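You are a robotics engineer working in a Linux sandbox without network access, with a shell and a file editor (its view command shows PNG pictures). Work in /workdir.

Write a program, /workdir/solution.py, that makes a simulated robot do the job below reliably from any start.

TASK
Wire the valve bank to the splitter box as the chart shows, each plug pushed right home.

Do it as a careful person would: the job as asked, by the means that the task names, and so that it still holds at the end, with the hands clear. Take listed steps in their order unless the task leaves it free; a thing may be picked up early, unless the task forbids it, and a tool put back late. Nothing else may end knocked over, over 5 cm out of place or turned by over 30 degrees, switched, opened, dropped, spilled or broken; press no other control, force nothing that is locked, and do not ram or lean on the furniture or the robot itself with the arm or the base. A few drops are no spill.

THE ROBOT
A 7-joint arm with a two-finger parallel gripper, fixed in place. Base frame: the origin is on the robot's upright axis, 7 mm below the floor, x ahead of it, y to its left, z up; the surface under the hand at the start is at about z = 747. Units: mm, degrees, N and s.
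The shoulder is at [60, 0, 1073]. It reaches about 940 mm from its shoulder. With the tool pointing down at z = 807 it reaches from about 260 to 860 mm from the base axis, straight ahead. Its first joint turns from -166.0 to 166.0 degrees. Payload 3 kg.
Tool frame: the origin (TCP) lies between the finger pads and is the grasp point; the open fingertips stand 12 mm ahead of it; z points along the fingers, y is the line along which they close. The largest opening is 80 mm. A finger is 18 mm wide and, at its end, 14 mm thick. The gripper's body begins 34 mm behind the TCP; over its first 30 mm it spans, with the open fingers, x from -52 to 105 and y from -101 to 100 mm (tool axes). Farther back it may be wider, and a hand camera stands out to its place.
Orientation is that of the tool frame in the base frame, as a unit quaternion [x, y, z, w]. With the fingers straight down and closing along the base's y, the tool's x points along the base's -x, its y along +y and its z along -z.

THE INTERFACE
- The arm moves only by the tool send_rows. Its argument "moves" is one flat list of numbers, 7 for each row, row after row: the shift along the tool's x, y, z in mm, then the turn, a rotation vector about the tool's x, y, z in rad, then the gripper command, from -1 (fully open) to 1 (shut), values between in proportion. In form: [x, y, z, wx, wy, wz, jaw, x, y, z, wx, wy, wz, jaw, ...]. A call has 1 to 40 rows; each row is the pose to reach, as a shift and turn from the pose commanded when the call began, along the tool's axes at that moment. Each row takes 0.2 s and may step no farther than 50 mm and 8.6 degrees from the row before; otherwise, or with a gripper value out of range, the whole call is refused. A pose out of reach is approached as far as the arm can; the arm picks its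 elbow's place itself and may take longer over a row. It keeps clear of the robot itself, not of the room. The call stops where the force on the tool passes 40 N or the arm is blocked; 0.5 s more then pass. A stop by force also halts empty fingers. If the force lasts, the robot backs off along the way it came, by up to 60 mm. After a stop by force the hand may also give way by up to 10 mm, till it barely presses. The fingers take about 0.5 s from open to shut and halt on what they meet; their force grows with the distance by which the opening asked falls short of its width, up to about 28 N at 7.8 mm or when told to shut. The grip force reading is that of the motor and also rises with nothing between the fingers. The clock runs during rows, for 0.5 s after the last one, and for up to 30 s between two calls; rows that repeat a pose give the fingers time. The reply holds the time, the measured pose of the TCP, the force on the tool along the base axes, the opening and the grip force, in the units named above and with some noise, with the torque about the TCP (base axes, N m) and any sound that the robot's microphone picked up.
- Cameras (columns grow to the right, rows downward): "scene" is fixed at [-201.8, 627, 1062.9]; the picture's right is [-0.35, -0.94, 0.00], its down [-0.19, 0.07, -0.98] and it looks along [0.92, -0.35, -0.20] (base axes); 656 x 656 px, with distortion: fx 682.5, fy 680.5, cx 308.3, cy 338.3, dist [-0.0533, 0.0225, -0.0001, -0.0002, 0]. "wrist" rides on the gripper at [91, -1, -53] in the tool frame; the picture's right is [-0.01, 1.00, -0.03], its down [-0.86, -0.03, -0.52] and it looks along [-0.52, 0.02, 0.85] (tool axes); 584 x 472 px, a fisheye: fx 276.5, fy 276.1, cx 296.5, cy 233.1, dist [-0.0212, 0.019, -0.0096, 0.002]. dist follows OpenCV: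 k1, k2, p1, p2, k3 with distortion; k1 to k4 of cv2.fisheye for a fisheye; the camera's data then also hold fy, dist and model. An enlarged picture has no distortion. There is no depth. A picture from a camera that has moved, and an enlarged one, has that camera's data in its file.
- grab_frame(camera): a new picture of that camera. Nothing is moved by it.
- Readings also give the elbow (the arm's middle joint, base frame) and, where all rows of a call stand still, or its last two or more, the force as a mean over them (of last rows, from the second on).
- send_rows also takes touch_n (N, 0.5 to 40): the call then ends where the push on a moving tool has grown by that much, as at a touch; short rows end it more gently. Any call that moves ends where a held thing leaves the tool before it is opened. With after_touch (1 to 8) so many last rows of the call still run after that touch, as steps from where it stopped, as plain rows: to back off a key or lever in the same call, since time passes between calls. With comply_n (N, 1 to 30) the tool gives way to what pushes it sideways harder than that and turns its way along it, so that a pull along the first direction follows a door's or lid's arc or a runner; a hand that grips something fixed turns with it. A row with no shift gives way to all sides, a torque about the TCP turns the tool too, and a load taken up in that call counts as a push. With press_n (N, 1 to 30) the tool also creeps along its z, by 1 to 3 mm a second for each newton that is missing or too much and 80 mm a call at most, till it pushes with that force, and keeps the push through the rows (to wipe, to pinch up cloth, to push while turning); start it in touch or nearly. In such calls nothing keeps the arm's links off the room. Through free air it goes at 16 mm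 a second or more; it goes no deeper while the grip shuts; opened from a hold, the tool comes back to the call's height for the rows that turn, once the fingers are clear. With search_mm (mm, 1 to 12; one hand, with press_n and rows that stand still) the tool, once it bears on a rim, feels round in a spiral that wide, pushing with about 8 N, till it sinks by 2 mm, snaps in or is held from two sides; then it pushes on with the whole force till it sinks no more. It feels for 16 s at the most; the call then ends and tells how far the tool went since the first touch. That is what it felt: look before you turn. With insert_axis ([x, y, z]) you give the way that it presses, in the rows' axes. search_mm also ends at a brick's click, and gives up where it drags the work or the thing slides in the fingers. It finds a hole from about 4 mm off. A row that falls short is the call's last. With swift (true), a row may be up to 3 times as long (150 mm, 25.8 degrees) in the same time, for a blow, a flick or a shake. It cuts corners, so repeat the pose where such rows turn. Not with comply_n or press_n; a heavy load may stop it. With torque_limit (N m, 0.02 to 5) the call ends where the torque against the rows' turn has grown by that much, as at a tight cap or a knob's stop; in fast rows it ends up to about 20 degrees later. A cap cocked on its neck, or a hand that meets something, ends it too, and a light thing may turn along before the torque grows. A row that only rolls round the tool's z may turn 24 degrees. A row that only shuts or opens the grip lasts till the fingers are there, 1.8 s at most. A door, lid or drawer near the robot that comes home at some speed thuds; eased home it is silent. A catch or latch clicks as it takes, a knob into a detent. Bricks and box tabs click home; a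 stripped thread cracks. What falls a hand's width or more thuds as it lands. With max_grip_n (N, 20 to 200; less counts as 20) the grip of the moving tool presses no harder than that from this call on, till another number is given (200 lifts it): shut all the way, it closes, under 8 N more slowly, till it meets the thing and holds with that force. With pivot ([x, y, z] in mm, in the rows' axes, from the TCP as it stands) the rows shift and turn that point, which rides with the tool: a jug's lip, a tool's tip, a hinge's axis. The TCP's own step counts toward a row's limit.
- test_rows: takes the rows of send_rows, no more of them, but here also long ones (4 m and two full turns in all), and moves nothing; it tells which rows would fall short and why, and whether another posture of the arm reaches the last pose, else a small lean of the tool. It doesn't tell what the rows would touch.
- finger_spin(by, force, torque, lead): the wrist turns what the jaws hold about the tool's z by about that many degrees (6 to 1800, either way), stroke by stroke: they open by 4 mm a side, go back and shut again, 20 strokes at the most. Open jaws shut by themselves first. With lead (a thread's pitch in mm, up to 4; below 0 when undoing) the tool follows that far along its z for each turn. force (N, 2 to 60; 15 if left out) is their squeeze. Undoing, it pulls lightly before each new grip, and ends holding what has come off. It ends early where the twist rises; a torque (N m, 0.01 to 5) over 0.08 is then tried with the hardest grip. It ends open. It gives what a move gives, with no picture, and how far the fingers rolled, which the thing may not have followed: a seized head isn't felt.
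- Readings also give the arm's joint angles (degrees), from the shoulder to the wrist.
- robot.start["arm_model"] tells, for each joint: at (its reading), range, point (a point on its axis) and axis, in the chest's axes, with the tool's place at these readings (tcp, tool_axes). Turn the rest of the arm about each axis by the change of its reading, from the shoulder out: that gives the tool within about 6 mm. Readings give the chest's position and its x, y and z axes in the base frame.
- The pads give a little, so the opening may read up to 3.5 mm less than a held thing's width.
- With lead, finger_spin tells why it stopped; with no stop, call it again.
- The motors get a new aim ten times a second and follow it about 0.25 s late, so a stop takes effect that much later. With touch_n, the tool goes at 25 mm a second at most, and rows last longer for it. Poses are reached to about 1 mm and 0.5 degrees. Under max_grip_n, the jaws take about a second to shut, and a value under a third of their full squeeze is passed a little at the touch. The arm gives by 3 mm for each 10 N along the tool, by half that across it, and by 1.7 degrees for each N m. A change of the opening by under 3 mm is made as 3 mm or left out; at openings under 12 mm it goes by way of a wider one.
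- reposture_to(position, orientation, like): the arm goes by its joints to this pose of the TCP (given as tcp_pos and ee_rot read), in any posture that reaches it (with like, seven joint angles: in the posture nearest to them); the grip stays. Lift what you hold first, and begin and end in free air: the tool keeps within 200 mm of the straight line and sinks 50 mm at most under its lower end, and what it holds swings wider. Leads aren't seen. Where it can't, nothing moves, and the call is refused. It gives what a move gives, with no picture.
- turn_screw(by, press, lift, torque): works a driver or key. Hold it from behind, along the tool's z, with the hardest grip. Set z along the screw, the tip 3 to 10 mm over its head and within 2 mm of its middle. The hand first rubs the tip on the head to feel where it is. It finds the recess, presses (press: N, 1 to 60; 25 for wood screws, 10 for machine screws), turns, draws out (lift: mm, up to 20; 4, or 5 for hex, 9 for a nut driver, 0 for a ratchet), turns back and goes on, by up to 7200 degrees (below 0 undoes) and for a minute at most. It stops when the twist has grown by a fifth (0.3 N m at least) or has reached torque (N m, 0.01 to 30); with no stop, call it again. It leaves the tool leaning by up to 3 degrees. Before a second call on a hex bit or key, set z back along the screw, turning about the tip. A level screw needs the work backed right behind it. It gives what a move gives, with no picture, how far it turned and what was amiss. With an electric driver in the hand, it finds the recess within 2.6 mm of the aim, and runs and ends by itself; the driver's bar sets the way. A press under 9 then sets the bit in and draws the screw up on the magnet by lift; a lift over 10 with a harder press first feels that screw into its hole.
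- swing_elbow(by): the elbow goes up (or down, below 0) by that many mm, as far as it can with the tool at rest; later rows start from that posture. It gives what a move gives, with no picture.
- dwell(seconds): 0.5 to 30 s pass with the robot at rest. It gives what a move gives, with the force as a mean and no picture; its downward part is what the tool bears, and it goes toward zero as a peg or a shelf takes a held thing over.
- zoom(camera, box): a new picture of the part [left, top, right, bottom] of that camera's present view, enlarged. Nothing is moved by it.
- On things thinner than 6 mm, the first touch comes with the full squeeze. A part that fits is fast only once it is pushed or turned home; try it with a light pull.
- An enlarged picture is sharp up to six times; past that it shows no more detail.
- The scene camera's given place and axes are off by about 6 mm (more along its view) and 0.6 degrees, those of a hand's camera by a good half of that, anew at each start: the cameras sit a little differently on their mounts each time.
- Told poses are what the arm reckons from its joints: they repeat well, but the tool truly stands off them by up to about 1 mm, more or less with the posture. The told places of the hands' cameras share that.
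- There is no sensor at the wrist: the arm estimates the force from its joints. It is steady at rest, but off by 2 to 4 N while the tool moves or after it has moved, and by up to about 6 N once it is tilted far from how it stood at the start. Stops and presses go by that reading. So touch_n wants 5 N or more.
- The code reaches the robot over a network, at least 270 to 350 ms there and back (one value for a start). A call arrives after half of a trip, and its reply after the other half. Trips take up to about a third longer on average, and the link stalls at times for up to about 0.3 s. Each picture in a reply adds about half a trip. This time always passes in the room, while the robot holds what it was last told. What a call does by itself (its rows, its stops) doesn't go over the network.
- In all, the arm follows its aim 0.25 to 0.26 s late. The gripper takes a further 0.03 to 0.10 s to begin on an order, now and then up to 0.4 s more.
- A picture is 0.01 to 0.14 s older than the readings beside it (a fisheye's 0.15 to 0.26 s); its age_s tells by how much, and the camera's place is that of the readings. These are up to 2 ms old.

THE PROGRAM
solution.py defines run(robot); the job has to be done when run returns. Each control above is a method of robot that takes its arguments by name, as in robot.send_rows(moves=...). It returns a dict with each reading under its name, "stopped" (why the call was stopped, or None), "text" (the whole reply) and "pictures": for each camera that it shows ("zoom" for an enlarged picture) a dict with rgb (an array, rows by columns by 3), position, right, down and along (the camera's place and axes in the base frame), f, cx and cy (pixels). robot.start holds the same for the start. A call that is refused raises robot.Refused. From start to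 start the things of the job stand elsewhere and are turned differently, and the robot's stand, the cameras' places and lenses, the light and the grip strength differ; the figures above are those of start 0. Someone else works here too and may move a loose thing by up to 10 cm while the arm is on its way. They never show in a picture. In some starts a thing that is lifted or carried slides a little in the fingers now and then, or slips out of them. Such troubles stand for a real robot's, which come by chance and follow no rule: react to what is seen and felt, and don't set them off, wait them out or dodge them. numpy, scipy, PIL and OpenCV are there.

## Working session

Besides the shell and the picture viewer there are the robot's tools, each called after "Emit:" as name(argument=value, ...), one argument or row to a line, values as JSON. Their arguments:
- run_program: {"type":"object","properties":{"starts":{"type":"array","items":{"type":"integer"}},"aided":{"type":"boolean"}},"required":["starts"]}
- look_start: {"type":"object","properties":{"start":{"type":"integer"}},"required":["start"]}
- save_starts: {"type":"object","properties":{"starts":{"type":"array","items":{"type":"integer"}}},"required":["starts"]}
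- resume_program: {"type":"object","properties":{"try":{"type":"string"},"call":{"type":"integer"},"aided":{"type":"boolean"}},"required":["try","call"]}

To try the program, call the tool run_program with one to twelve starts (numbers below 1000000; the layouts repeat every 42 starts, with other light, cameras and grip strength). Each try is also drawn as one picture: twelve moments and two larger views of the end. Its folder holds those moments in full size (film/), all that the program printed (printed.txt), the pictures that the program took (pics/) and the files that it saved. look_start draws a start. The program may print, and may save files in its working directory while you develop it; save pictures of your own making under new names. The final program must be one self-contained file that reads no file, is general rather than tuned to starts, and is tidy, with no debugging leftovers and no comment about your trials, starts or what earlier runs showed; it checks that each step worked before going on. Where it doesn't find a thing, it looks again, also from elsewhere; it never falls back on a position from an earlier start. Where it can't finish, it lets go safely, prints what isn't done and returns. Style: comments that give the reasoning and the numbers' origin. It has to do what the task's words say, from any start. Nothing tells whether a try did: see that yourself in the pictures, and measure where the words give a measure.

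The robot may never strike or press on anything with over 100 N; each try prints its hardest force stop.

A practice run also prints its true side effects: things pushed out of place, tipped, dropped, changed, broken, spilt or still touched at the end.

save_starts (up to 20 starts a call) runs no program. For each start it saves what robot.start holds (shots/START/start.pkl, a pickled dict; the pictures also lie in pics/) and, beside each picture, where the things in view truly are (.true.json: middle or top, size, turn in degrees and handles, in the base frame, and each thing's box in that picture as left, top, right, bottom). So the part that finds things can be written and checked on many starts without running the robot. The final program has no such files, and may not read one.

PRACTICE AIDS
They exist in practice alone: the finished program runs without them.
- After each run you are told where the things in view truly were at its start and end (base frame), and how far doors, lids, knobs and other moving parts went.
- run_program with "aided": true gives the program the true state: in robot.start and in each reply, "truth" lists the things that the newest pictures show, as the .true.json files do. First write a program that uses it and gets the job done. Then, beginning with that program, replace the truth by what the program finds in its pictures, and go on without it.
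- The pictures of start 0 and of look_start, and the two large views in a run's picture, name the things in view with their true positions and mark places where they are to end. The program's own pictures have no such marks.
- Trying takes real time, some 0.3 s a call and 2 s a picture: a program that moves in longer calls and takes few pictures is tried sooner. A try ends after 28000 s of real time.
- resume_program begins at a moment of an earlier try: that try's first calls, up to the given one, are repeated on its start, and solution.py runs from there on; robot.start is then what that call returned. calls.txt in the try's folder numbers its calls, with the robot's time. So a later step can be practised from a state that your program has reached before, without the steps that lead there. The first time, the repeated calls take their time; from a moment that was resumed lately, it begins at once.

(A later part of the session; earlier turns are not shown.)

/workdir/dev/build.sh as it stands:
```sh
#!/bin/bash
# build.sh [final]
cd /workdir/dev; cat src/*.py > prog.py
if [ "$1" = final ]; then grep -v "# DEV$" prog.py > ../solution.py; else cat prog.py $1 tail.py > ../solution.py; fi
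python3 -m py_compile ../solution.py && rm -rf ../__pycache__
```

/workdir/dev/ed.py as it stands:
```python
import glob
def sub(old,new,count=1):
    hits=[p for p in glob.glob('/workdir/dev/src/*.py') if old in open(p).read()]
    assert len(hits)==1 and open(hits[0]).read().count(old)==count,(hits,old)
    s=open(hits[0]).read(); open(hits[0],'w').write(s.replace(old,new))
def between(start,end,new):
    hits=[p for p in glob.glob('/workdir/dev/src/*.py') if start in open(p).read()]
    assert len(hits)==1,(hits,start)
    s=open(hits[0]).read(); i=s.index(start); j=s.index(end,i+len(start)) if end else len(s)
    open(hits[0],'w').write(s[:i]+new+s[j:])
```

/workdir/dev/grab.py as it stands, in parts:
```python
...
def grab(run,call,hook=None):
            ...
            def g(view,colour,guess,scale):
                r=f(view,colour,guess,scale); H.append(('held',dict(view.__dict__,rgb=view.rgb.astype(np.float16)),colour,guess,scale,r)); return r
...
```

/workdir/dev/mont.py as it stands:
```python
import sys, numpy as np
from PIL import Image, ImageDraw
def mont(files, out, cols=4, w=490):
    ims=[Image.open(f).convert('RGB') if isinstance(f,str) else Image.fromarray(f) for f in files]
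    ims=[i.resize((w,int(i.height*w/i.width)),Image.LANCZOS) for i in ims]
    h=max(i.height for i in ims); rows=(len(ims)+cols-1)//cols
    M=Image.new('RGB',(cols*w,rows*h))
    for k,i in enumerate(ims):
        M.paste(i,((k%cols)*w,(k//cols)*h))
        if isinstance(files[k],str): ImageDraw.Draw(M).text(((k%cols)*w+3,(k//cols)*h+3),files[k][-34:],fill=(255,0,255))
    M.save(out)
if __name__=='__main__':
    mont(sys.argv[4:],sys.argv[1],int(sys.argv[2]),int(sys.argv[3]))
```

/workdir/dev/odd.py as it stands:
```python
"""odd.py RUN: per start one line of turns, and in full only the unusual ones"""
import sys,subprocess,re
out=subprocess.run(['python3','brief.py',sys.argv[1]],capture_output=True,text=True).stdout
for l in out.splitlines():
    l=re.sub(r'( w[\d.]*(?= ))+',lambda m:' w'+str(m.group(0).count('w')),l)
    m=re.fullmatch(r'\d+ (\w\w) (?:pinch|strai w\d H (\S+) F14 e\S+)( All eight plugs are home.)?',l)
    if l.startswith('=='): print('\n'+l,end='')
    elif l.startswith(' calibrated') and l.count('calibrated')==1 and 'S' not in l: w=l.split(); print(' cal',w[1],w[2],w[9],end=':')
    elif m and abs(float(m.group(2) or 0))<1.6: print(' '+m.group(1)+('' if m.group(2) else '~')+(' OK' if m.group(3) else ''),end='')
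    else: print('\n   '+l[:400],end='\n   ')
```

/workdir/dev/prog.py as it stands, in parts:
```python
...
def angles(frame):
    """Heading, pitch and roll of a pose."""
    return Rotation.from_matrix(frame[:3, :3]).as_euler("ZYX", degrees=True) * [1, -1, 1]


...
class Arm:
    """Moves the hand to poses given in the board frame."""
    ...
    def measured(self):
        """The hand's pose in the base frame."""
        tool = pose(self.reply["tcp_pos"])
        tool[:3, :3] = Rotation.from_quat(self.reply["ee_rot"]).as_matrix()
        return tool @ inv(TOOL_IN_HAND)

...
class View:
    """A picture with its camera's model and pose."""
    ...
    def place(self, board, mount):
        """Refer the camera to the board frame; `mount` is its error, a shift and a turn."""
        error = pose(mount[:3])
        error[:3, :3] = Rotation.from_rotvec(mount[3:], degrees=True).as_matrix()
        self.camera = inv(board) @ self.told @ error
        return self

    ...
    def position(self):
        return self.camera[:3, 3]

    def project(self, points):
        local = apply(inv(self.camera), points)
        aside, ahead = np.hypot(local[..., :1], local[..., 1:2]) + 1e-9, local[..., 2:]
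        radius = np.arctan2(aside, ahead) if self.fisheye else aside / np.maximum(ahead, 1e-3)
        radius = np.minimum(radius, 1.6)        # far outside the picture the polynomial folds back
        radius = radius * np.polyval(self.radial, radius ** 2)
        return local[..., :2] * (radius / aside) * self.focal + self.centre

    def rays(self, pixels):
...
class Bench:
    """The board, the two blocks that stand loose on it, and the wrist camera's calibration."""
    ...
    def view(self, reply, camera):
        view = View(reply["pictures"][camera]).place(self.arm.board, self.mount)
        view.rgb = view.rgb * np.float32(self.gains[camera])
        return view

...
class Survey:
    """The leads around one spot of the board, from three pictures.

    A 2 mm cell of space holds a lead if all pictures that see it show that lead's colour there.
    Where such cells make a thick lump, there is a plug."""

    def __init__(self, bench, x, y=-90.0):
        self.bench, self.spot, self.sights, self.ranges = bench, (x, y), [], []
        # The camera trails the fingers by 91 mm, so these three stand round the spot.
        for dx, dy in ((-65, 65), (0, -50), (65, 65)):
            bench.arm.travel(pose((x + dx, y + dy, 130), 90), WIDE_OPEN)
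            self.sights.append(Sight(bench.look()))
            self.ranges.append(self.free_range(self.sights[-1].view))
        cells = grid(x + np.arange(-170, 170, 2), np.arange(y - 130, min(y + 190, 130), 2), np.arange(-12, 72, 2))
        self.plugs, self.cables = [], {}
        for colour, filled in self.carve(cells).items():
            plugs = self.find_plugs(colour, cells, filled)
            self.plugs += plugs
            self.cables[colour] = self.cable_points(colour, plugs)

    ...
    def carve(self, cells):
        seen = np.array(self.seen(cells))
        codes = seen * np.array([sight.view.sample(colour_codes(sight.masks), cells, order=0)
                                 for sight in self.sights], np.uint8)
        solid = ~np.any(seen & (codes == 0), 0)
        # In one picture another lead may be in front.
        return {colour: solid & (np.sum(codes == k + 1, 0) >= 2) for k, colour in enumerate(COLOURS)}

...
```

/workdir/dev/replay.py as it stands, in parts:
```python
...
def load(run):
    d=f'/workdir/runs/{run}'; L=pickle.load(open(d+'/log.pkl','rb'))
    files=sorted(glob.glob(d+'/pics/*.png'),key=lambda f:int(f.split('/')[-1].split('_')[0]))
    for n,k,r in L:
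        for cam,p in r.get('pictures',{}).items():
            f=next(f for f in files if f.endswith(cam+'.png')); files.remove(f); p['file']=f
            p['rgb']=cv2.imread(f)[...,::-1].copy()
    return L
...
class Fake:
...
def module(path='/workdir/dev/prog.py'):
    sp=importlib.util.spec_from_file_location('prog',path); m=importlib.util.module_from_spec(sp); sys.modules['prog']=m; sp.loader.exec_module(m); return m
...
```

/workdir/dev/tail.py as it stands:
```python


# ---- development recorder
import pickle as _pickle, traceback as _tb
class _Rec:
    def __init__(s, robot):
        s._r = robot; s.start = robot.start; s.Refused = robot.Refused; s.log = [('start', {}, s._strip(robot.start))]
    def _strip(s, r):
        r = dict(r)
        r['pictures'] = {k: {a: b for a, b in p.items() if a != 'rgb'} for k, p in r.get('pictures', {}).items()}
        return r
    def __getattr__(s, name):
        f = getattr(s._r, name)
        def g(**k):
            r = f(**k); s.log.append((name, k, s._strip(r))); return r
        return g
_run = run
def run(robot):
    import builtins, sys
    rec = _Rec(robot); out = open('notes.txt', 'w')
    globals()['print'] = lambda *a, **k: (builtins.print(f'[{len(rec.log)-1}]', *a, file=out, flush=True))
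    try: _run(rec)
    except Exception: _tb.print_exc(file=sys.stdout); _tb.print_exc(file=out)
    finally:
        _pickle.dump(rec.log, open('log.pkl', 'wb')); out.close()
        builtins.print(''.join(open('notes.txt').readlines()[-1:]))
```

Emit:
run_program(
  starts=[34,38],
  aided=true,
)

```text
start 34: the program ran to its end; ended at 1301 s after 632 calls; force stops 0; side effects: none; picture: runs/029_start34/film.png
truly, at the start (base frame, mm): yellow lead middle [608.0, 329.0, 747.0]; yellow plug middle [414.0, 550.0, 751.0], turned 41.0 degrees; yellow plug middle [802.0, 108.0, 751.0], turned -139.0 degrees; red lead middle [575.0, 332.0, 748.0]; red plug middle [386.0, 544.0, 751.0], turned 50.0 degrees; red plug middle [754.0, 111.0, 751.0], turned -138.0 degrees; green lead middle [557.0, 285.0, 747.0]; green plug middle [366.0, 501.0, 751.0], turned 41.0 degrees; green plug middle [744.0, 76.0, 751.0], turned -161.0 degrees; blue lead middle [512.0, 284.0, 747.0]; blue plug middle [317.0, 505.0, 751.0], turned 41.0 degrees; blue plug middle [706.0, 63.0, 751.0], turned -139.0 degrees; valve bank middle [560.0, 506.0, 780.0], turned -49.0 degrees
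truly, at the end (base frame, mm): yellow lead middle [571.0, 305.0, 762.0]; yellow plug middle [537.0, 447.0, 794.0], turned -47.0 degrees; yellow plug middle [767.0, 185.0, 793.0], turned -49.0 degrees; red lead middle [565.0, 343.0, 768.0]; red plug middle [460.0, 535.0, 793.0], turned -48.0 degrees; red plug middle [678.0, 287.0, 793.0], turned -49.0 degrees; green lead middle [557.0, 296.0, 764.0]; green plug middle [576.0, 403.0, 793.0], turned -50.0 degrees; green plug middle [708.0, 253.0, 793.0], turned -48.0 degrees; blue lead middle [533.0, 267.0, 760.0]; blue plug middle [499.0, 491.0, 793.0], turned -147.0 degrees; blue plug middle [738.0, 219.0, 793.0], turned 131.0 degrees; valve bank middle [562.0, 508.0, 780.0], turned -49.0 degrees; wiring board middle [631.0, 369.0, 740.0], turned -49.0 degrees; wiring chart middle [834.0, 547.0, 874.0], turned -49.0 degrees; splitter box middle [767.0, 275.0, 779.0], turned -49.0 degrees
[632] All eight plugs are home.

start 38: the program ran to its end; ended at 723 s after 379 calls; force stops 0; side effects: none; picture: runs/029_start38/film.png
truly, at the start (base frame, mm): yellow lead middle [586.0, 406.0, 754.0]; yellow plug middle [371.0, 604.0, 758.0], turned 50.0 degrees; yellow plug middle [812.0, 237.0, 759.0], turned -125.0 degrees; red lead middle [535.0, 408.0, 753.0]; red plug middle [319.0, 603.0, 758.0], turned 42.0 degrees; red plug middle [757.0, 232.0, 758.0], turned -146.0 degrees; green lead middle [559.0, 360.0, 753.0]; green plug middle [331.0, 548.0, 758.0], turned 50.0 degrees; green plug middle [787.0, 171.0, 758.0], turned -130.0 degrees; blue lead middle [499.0, 361.0, 752.0]; blue plug middle [282.0, 544.0, 758.0], turned 51.0 degrees; blue plug middle [713.0, 186.0, 758.0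], turned -108.0 degrees
truly, at the end (base frame, mm): yellow lead middle [556.0, 342.0, 775.0]; yellow plug middle [509.0, 517.0, 802.0], turned -40.0 degrees; yellow plug middle [780.0, 294.0, 802.0], turned -40.0 degrees; red lead middle [521.0, 408.0, 773.0]; red plug middle [412.0, 597.0, 802.0], turned -152.0 degrees; red plug middle [669.0, 385.0, 803.0], turned -38.0 degrees; green lead middle [560.0, 356.0, 771.0]; green plug middle [557.0, 477.0, 802.0], turned -39.0 degrees; green plug middle [706.0, 355.0, 802.0], turned -40.0 degrees; blue lead middle [523.0, 359.0, 771.0]; blue plug middle [461.0, 556.0, 802.0], turned -39.0 degrees; blue plug middle [743.0, 324.0, 802.0], turned -39.0 degrees; valve bank middle [524.0, 585.0, 789.0], turned -40.0 degrees; wiring board middle [615.0, 458.0, 746.0], turned -40.0 degrees; wiring chart middle [789.0, 681.0, 883.0], turned -41.0 degrees; splitter box middle [764.0, 388.0, 787.0], turned -40.0 degrees
[379] All eight plugs are home.
```

```bash
cd /workdir/dev; cp final_028.py ../solution.py; python3 odd.py 029 | grep -v "^ *$" | cut -c1-150; grep -h -B7 "Setback" ../runs/029_*/notes.txt | grep "option\|DO\|down" | sed 's/np.float64//; s/array//' | cut -c1-130 | head -30
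```

```text
== 029_start34 cal 38 38 0.984:
   28 y3 rake
    b2~ b2
   143 g4 pinch Setback: the fingers met something on the way down
    gB rA~ g4~ rA
   271 y3 pinch Setback: the fingers met something on the way down
   287 g4 strai w6 H -2.1 F14 e6
   343 bC pinch Setback: the fingers did not close on the plug alone
   361 y3 pinch Setback: the fingers met something on the way down
    yD bC~
   427 y3 pinch Setback: the fingers met something on the way down
    bC
   478 y3 pinch Setback: the fingers met something on the way down
   494 y3 pinch Setback: the fingers met something on the way down
   510 y3 pinch Setback: the fingers met something on the way down
    y3~
   542 y3 strai w6 H -1.6 F14 e5
    r1 OK
== 029_start38 cal 38 38 1.047: y3~ b2 g4~ yD~ gB bC yD rA g4 y3
   323 r1 strai w1 H -0.2 F14 e3 The yellow plug for port D needs another push.
    yD OK
[143]   option red plug for port 1 [-276. -151.    7.] [-148.   -0.] 0.17 0 ('pinch', (27.3), ([-148.,   -0.]))
[143]   option yellow plug for port 3 [-257. -122.    7.] [-151.   -0.] 0.0 0 ('pinch', (38.3), ([-151.,   -0.]))
[143]   option green plug for port 4 [-260. -160.    7.] [-148.   -0.] 0.0 0 ('pinch', (34.2), ([-137.,   -0.]))
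[143] DO green plug for port 4 pinch
[148]   down [0.2 0.8 3.4] [ 0. -1.  3.] 14.6 stopped in row 7: the force on the tool changed by as much as was asked; the command
[148] Setback: the fingers met something on the way down
[271]   option red plug for port 1 [-270. -142.   -1.] [-176.  -36.] 0.0 0 ('pinch', (33.2), ([-151.,   -0.]))
[271]   option yellow plug for port 3 [-257. -122.    7.] [-152.   -0.] 0.0 0 ('pinch', (22.5), ([-152.,  -30.]))
[271] DO yellow plug for port 3 pinch
[276]   down [-0.9  0.4 13.6] [-3.  0.  1.] 19.6 stopped in row 4: the force on the tool changed by as much as was asked; the comm
[276] Setback: the fingers met something on the way down
[343]   option blue plug for port C [ 289. -168.   -1.] [-4. -0.] 0.0 0 ('pinch', (17.8), ([-4., -0.]))
[343]   option yellow plug for port D [303. -41.   7.] [ 2. -0.] 0.0 0 ('straight', 0.0, ([ 2., -5.]))
[343] DO blue plug for port C pinch
[348]   down [0.1 0.2 0.1] [-2. -0.  1.] 13.1 None
[361]   option red plug for port 1 [-270. -142.   -1.] [-177.  -37.] 0.0 0 ('pinch', (34.8), ([-150.,   -0.]))
[361]   option yellow plug for port 3 [-257. -122.    7.] [-151.   -0.] 0.0 0 ('pinch', (24.2), ([-171.,  -45.]))
[361] DO yellow plug for port 3 pinch
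[366]   down [-0.4  0.3 13.2] [-2. -0.  3.] 33.8 stopped in row 4: the force on the tool changed by as much as was asked; the comm
[366] Setback: the fingers met something on the way down
[416]   down [ 0.4  0.3 -0.1] [-1.  0.  1.] 12.9 None
[427]   option yellow plug for port 3 [-250. -123.    7.] [-158.   -0.] 0.0 0 ('pinch', (14.8), ([-158.,   -0.]))
[427] DO yellow plug for port 3 pinch
[432]   down [-0.3  0.2 13.4] [-1.  1.  1.] 20.1 stopped in row 3: the force on the tool changed by as much as was asked; the comm
[432] Setback: the fingers met something on the way down
[478]   option yellow plug for port 3 [-250. -123.    7.] [-158.   -0.] 0.0 0 ('pinch', (17.5), ([-158.,  -30.]))
[478] DO yellow plug for port 3 pinch
[483]   down [-0.6 -0.1 13.3] [-2.  1.  4.] 19.9 stopped in row 4: the force on the tool changed by as much as was asked; the comm
[483] Setback: the fingers met something on the way down
[494]   option yellow plug for port 3 [-250. -124.    7.] [-158.   -0.] 0.0 0 ('pinch', (19.1), ([-178.,  -45.]))
```

```bash
cd /workdir/dev; cat > g3.py <<'E'
"""cache what is needed to redo each survey"""
from grab import *
for run in sys.argv[1:]:
    K=[]
    def hook(m):
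        init=m.Survey.__init__
        def i(self,bench,*a):
            n=bench.robot.i; st=dict(i=n,a=a,board=bench.arm.board,blocks=list(bench.blocks),seated=set(bench.seated),scale=bench.scale,mount=bench.mount,gains=dict(bench.gains),commanded=bench.arm.commanded,checks=bench.arm.checks,opening=bench.arm.opening)
            init(self,bench,*a); K.append(dict(st,call=bench.robot.i))
        m.Survey.__init__=i
    m,job,S,R=grab(run,int(__import__('os').environ.get('N',0)),hook); print(run,R.i,len(K))
    pickle.dump(K,open(f'cache/{run}_k.pkl','wb'))
E
cat > sv.py <<'E'
from replay import *
def survey(m,L,k):
    R=Fake(L); R.i=k['i']; arm=m.Arm(R); arm.reply=[r for n,a,r in L[:k['i']+1] if n=='send_rows'][-1]
    arm.board,arm.commanded,arm.checks,arm.opening=k['board'],k['commanded'],k['checks'],k['opening']
    b=m.Bench.__new__(m.Bench); b.robot,b.arm=R,arm
    for n in ('blocks','seated','scale','mount','gains'): setattr(b,n,k[n])
    return m.Survey(b,*k['a'])
if __name__=='__main__':
    m=module(); run=sys.argv[1]; L=load(run); K=pickle.load(open(f'cache/{run}_k.pkl','rb')); ims=[]
    fit=m.fit_plug
    def f(s,c,g,sc,*a):
        r=fit(s,c,g,sc,*a)
        if g[2,3]<35: print(c,len(s),g[:3,3].round(),m.angles(g)[:2].round(),'->',r[0][:3,3].round(),m.angles(r[0])[:2].round(),round(r[1],2))
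        return r
    m.fit_plug=f
    for c in sys.argv[2:]:
        k=min(K,key=lambda k:abs(k['call']-int(c))); S=survey(m,L,k); print(k['a'],[(c,p[:3,3].round()) for c,p in m.__dict__.get('x',[])])
        for s in S.sights:
            x,y=s.view.project(np.array([-265,-140,7.])).astype(int); im=np.clip(s.view.rgb,0,255).astype(np.uint8); mk=np.dstack([s.masks['red'],s.masks['yellow'],s.masks['black']]).astype(np.uint8)*255
            ims.append(cv2.resize(np.vstack([cv2.getRectSubPix(a,(150,110),(float(x),float(y))) for a in (im,mk)]),None,fx=2,fy=2,interpolation=0))
    cv2.imwrite('/tmp/m.png',np.hstack(ims)[...,::-1])
E
N=480 timeout 500 python3 g3.py 029_start34; python3 sv.py 029_start34 271 427
```

```text
029_start34 481 32
red 2 [-276. -140.   -6.] [-176.  -40.] -> [-270. -142.   -1.] [-176.  -36.] 0.66
yellow 3 [-258. -123.    5.] [-152.   -0.] -> [-257. -122.    6.] [-152.   -1.] 0.99
(np.float64(-257.59528182593556), -90) []
yellow 3 [-251. -123.    5.] [-160.   -0.] -> [-250. -123.    6.] [-158.   -1.] 0.98
(np.float64(-257.4328829851657), -90) []
```

View /tmp/m.png

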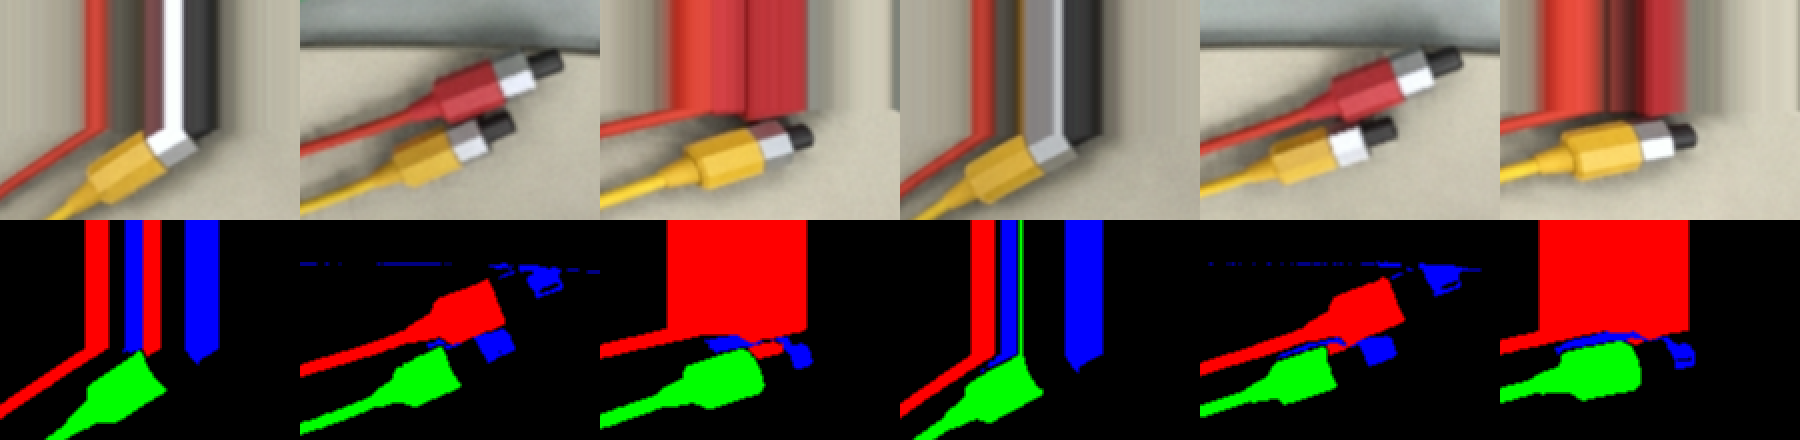

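```bash
cd /workdir/dev; cat > t14.py <<'E'
from replay import *
m=module(); out=[]
for f in sorted(glob.glob('../runs/02[1679]_*/log.pkl')):
    L=pickle.load(open(f,'rb')); R=Fake(L); arm=m.Arm(R); p=dict(L[0][2]['pictures']['wrist']); p['rgb']=cv2.imread(f[:-7]+'pics/000_wrist.png')
    V=m.View(p).place(arm.measured(),np.zeros(6)); r=V.rays([V.centre[0],0]); a=V.camera[:3,2]
    out.append((np.degrees(np.arctan2(-r[0],-r[2])),np.degrees(np.arctan2(a[0],-a[2])),*V.position,V.focal[0],V.centre[1],-25+(V.position+r*(-123-V.position[2])/r[2])[0],int(f.split('start')[1][:-8])))
out=np.array(sorted(out)); print(out[[0,1,2,3,8,15,22,-3,-2,-1]].round())
E
python3 t14.py
```

```text
[[   4.   38.  -91.    3.   59.  324.  229. -129.  971.]
 [   5.   39.  -89.    2.   61.  304.  233. -131.  949.]
 [   5.   39.  -89.    2.   61.  304.  233. -131.  949.]
 [   6.   36.  -86.   -5.   58.  311.  227. -129.   34.]
 [   9.   39.  -92.    5.   65.  293.  239. -148.  320.]
 [  12.   38.  -90.   -4.   61.  284.  244. -152.  142.]
 [  14.   29.  -86.   -1.   62.  309.  231. -158.    1.]
 [  16.   33.  -94.   -3.   61.  277.  232. -171.  364.]
 [  16.   30.  -94.   -0.   62.  306.  238. -172.  862.]
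 [  16.   30.  -90.    3.   61.  306.  240. -168.   56.]]
```

```bash
cd /workdir/dev; cat > e.py <<'E'
from ed import *
sub('''of the board, from three pictures.''','''of the board, from four pictures.''')
sub('''        # The camera trails the fingers by 91 mm, so these three stand round the spot.
        for dx, dy in ((-65, 65), (0, -50), (65, 65)):
''','''        # The camera trails the fingers by 91 mm, so its places stand round the spot. It sees hardly
        # anything behind itself: so two are in front, to give the leads there a depth as well.
        for dx, dy in ((-65, 65), (-55, -50), (55, -50), (65, 65)):
''')
sub('''        # In one picture another lead may be in front.
''','''        # In some of the pictures another lead may be in front.
''')
E
python3 e.py && ./build.sh
```

```text
(no output)
```

Emit:
run_program(
  starts=[34,949],
  aided=true,
)

```text
start 34: the program ran to its end; ended at 923 s after 444 calls; force stops 0; side effects: none; picture: runs/030_start34/film.png
truly, at the start (base frame, mm): yellow lead middle [608.0, 329.0, 747.0]; yellow plug middle [414.0, 550.0, 751.0], turned 41.0 degrees; yellow plug middle [802.0, 108.0, 751.0], turned -139.0 degrees; red lead middle [575.0, 332.0, 748.0]; red plug middle [386.0, 544.0, 751.0], turned 50.0 degrees; red plug middle [754.0, 111.0, 751.0], turned -138.0 degrees; green lead middle [557.0, 285.0, 747.0]; green plug middle [366.0, 501.0, 751.0], turned 41.0 degrees; green plug middle [744.0, 76.0, 751.0], turned -161.0 degrees; blue lead middle [512.0, 284.0, 747.0]; blue plug middle [317.0, 505.0, 751.0], turned 41.0 degrees; blue plug middle [706.0, 63.0, 751.0], turned -139.0 degrees; valve bank middle [560.0, 506.0, 780.0], turned -49.0 degrees
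truly, at the end (base frame, mm): yellow lead middle [579.0, 310.0, 763.0]; yellow plug middle [537.0, 447.0, 793.0], turned -50.0 degrees; yellow plug middle [768.0, 185.0, 793.0], turned 131.0 degrees; red lead middle [545.0, 331.0, 763.0]; red plug middle [460.0, 535.0, 794.0], turned -49.0 degrees; red plug middle [678.0, 286.0, 793.0], turned -47.0 degrees; green lead middle [598.0, 305.0, 762.0]; green plug middle [576.0, 403.0, 793.0], turned -50.0 degrees; green plug middle [708.0, 253.0, 793.0], turned -48.0 degrees; blue lead middle [520.0, 278.0, 760.0]; blue plug middle [499.0, 491.0, 793.0], turned -49.0 degrees; blue plug middle [737.0, 219.0, 793.0], turned -49.0 degrees; valve bank middle [562.0, 508.0, 780.0], turned -49.0 degrees; wiring board middle [631.0, 369.0, 740.0], turned -49.0 degrees; wiring chart middle [834.0, 547.0, 874.0], turned -49.0 degrees; splitter box middle [767.0, 275.0, 779.0], turned -49.0 degrees
[444] All eight plugs are home.

start 949: the program ran to its end; ended at 990 s after 489 calls; force stops 0; side effects: none; picture: runs/030_start949/film.png
truly, at the start (base frame, mm): yellow lead middle [481.0, 310.0, 753.0]; yellow plug middle [352.0, 547.0, 757.0], turned 29.0 degrees; yellow plug middle [720.0, 190.0, 758.0], turned -94.0 degrees; red lead middle [488.0, 376.0, 752.0]; red plug middle [280.0, 583.0, 757.0], turned 45.0 degrees; red plug middle [696.0, 170.0, 757.0], turned -135.0 degrees; green lead middle [486.0, 335.0, 753.0]; green plug middle [272.0, 526.0, 757.0], turned 34.0 degrees; green plug middle [694.0, 136.0, 757.0], turned -130.0 degrees; blue lead middle [437.0, 337.0, 752.0]; blue plug middle [235.0, 531.0, 757.0], turned 43.0 degrees; blue plug middle [615.0, 143.0, 757.0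], turned -162.0 degrees; valve bank middle [477.0, 549.0, 784.0], turned -45.0 degrees
truly, at the end (base frame, mm): yellow lead middle [495.0, 279.0, 766.0]; yellow plug middle [460.0, 492.0, 796.0], turned 136.0 degrees; yellow plug middle [706.0, 248.0, 797.0], turned 135.0 degrees; red lead middle [491.0, 373.0, 768.0]; red plug middle [380.0, 572.0, 797.0], turned -45.0 degrees; red plug middle [613.0, 339.0, 797.0], turned -45.0 degrees; green lead middle [483.0, 312.0, 767.0]; green plug middle [500.0, 453.0, 796.0], turned -45.0 degrees; green plug middle [644.0, 308.0, 797.0], turned -46.0 degrees; blue lead middle [461.0, 322.0, 765.0]; blue plug middle [420.0, 532.0, 796.0], turned -44.0 degrees; blue plug middle [675.0, 278.0, 796.0], turned -45.0 degrees; valve bank middle [479.0, 552.0, 784.0], turned -45.0 degrees; wiring board middle [557.0, 417.0, 746.0], turned -45.0 degrees; wiring chart middle [747.0, 609.0, 879.0], turned -45.0 degrees; splitter box middle [699.0, 333.0, 783.0], turned -45.0 degrees
[489] All eight plugs are home.
```

```bash
cd /workdir/dev; cp final_028.py ../solution.py; python3 odd.py 030 | grep -v "^ *$" | cut -c1-150
```

```text
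== 030_start34 cal 37 37 0.983:
   30 y3 rake
    b2~
   63 g4 pinch Setback: the fingers met something on the way down
    bC gB rA~
   167 g4 pinch Setback: the fingers met something on the way down
    rA g4~
   236 g4 strai h0.99(2.4,-0.6,3.9) w5 H -0.7 F14 e3
    y3~ b2 y3 yD
   410 r1 strai w2 H -0.1 F14 e3 i4:0.89,-0.7 All eight plugs are home.
== 030_start949 cal 38 38 0.941:
   30 y3 rake
    y3~ y3 b2 g4~
   159 bC strai h1.0(0.7,-3.9,-6.5) w3 H 1.0 F14 e3
    yD~ rA~ r1~ g4 gB~ gB rA~ rA yD r1~ r1 OK
```

```bash
cd /workdir/dev; ./build.sh final; cp ../solution.py final_031.py; cp -r src src_v7; diff final_028.py final_031.py | wc -l; grep -c "DEV" ../solution.py; grep -n -i "trial\|start \|starts\| run " ../solution.py | cut -c1-140
```

```text
15
0
228:            start = hands[-1]
265:        may stray by 200 mm and sink by 50, so it starts well in front of the blocks and above them."""
378:    thin lines of all four colours run side by side, some 95 mm in front of the board's middle."""
478:    """Below the chart's rows of terminals, 1234 and ABCD, eight coloured lines run down, one from
486:            runs = [COLOURS[code - 1] for code, run in itertools.groupby(line.tolist())
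613:        start = np.r_[self.arm.board[:3, 3], angles(self.arm.board)[0], self.scale, self.mount,
739:            trial = guess @ pose(x[:3], *x[3:])
740:            return [sight.outside(kind, apply(trial, points)) for sight, kind, points in outlines]
853:            trials = eye + rays * (heights[:, None] - eye[2]) / rays[..., 2:]
854:            seen = np.array(self.seen(trials))
855:            outside = seen * np.array([other.outside(colour, trials) for other in self.sights])
858:            points.append(trials[np.arange(len(trials)), cost.argmin(1)][np.isfinite(cost.min(1))])
1106:    # Between flat pads a plug can only slide and tilt, so those are the other poses to start from.
1295:        start = at_height(self.arm.aim, max(grip.hand[2, 3], self.arm.aim[2, 3] - 1.5))
```

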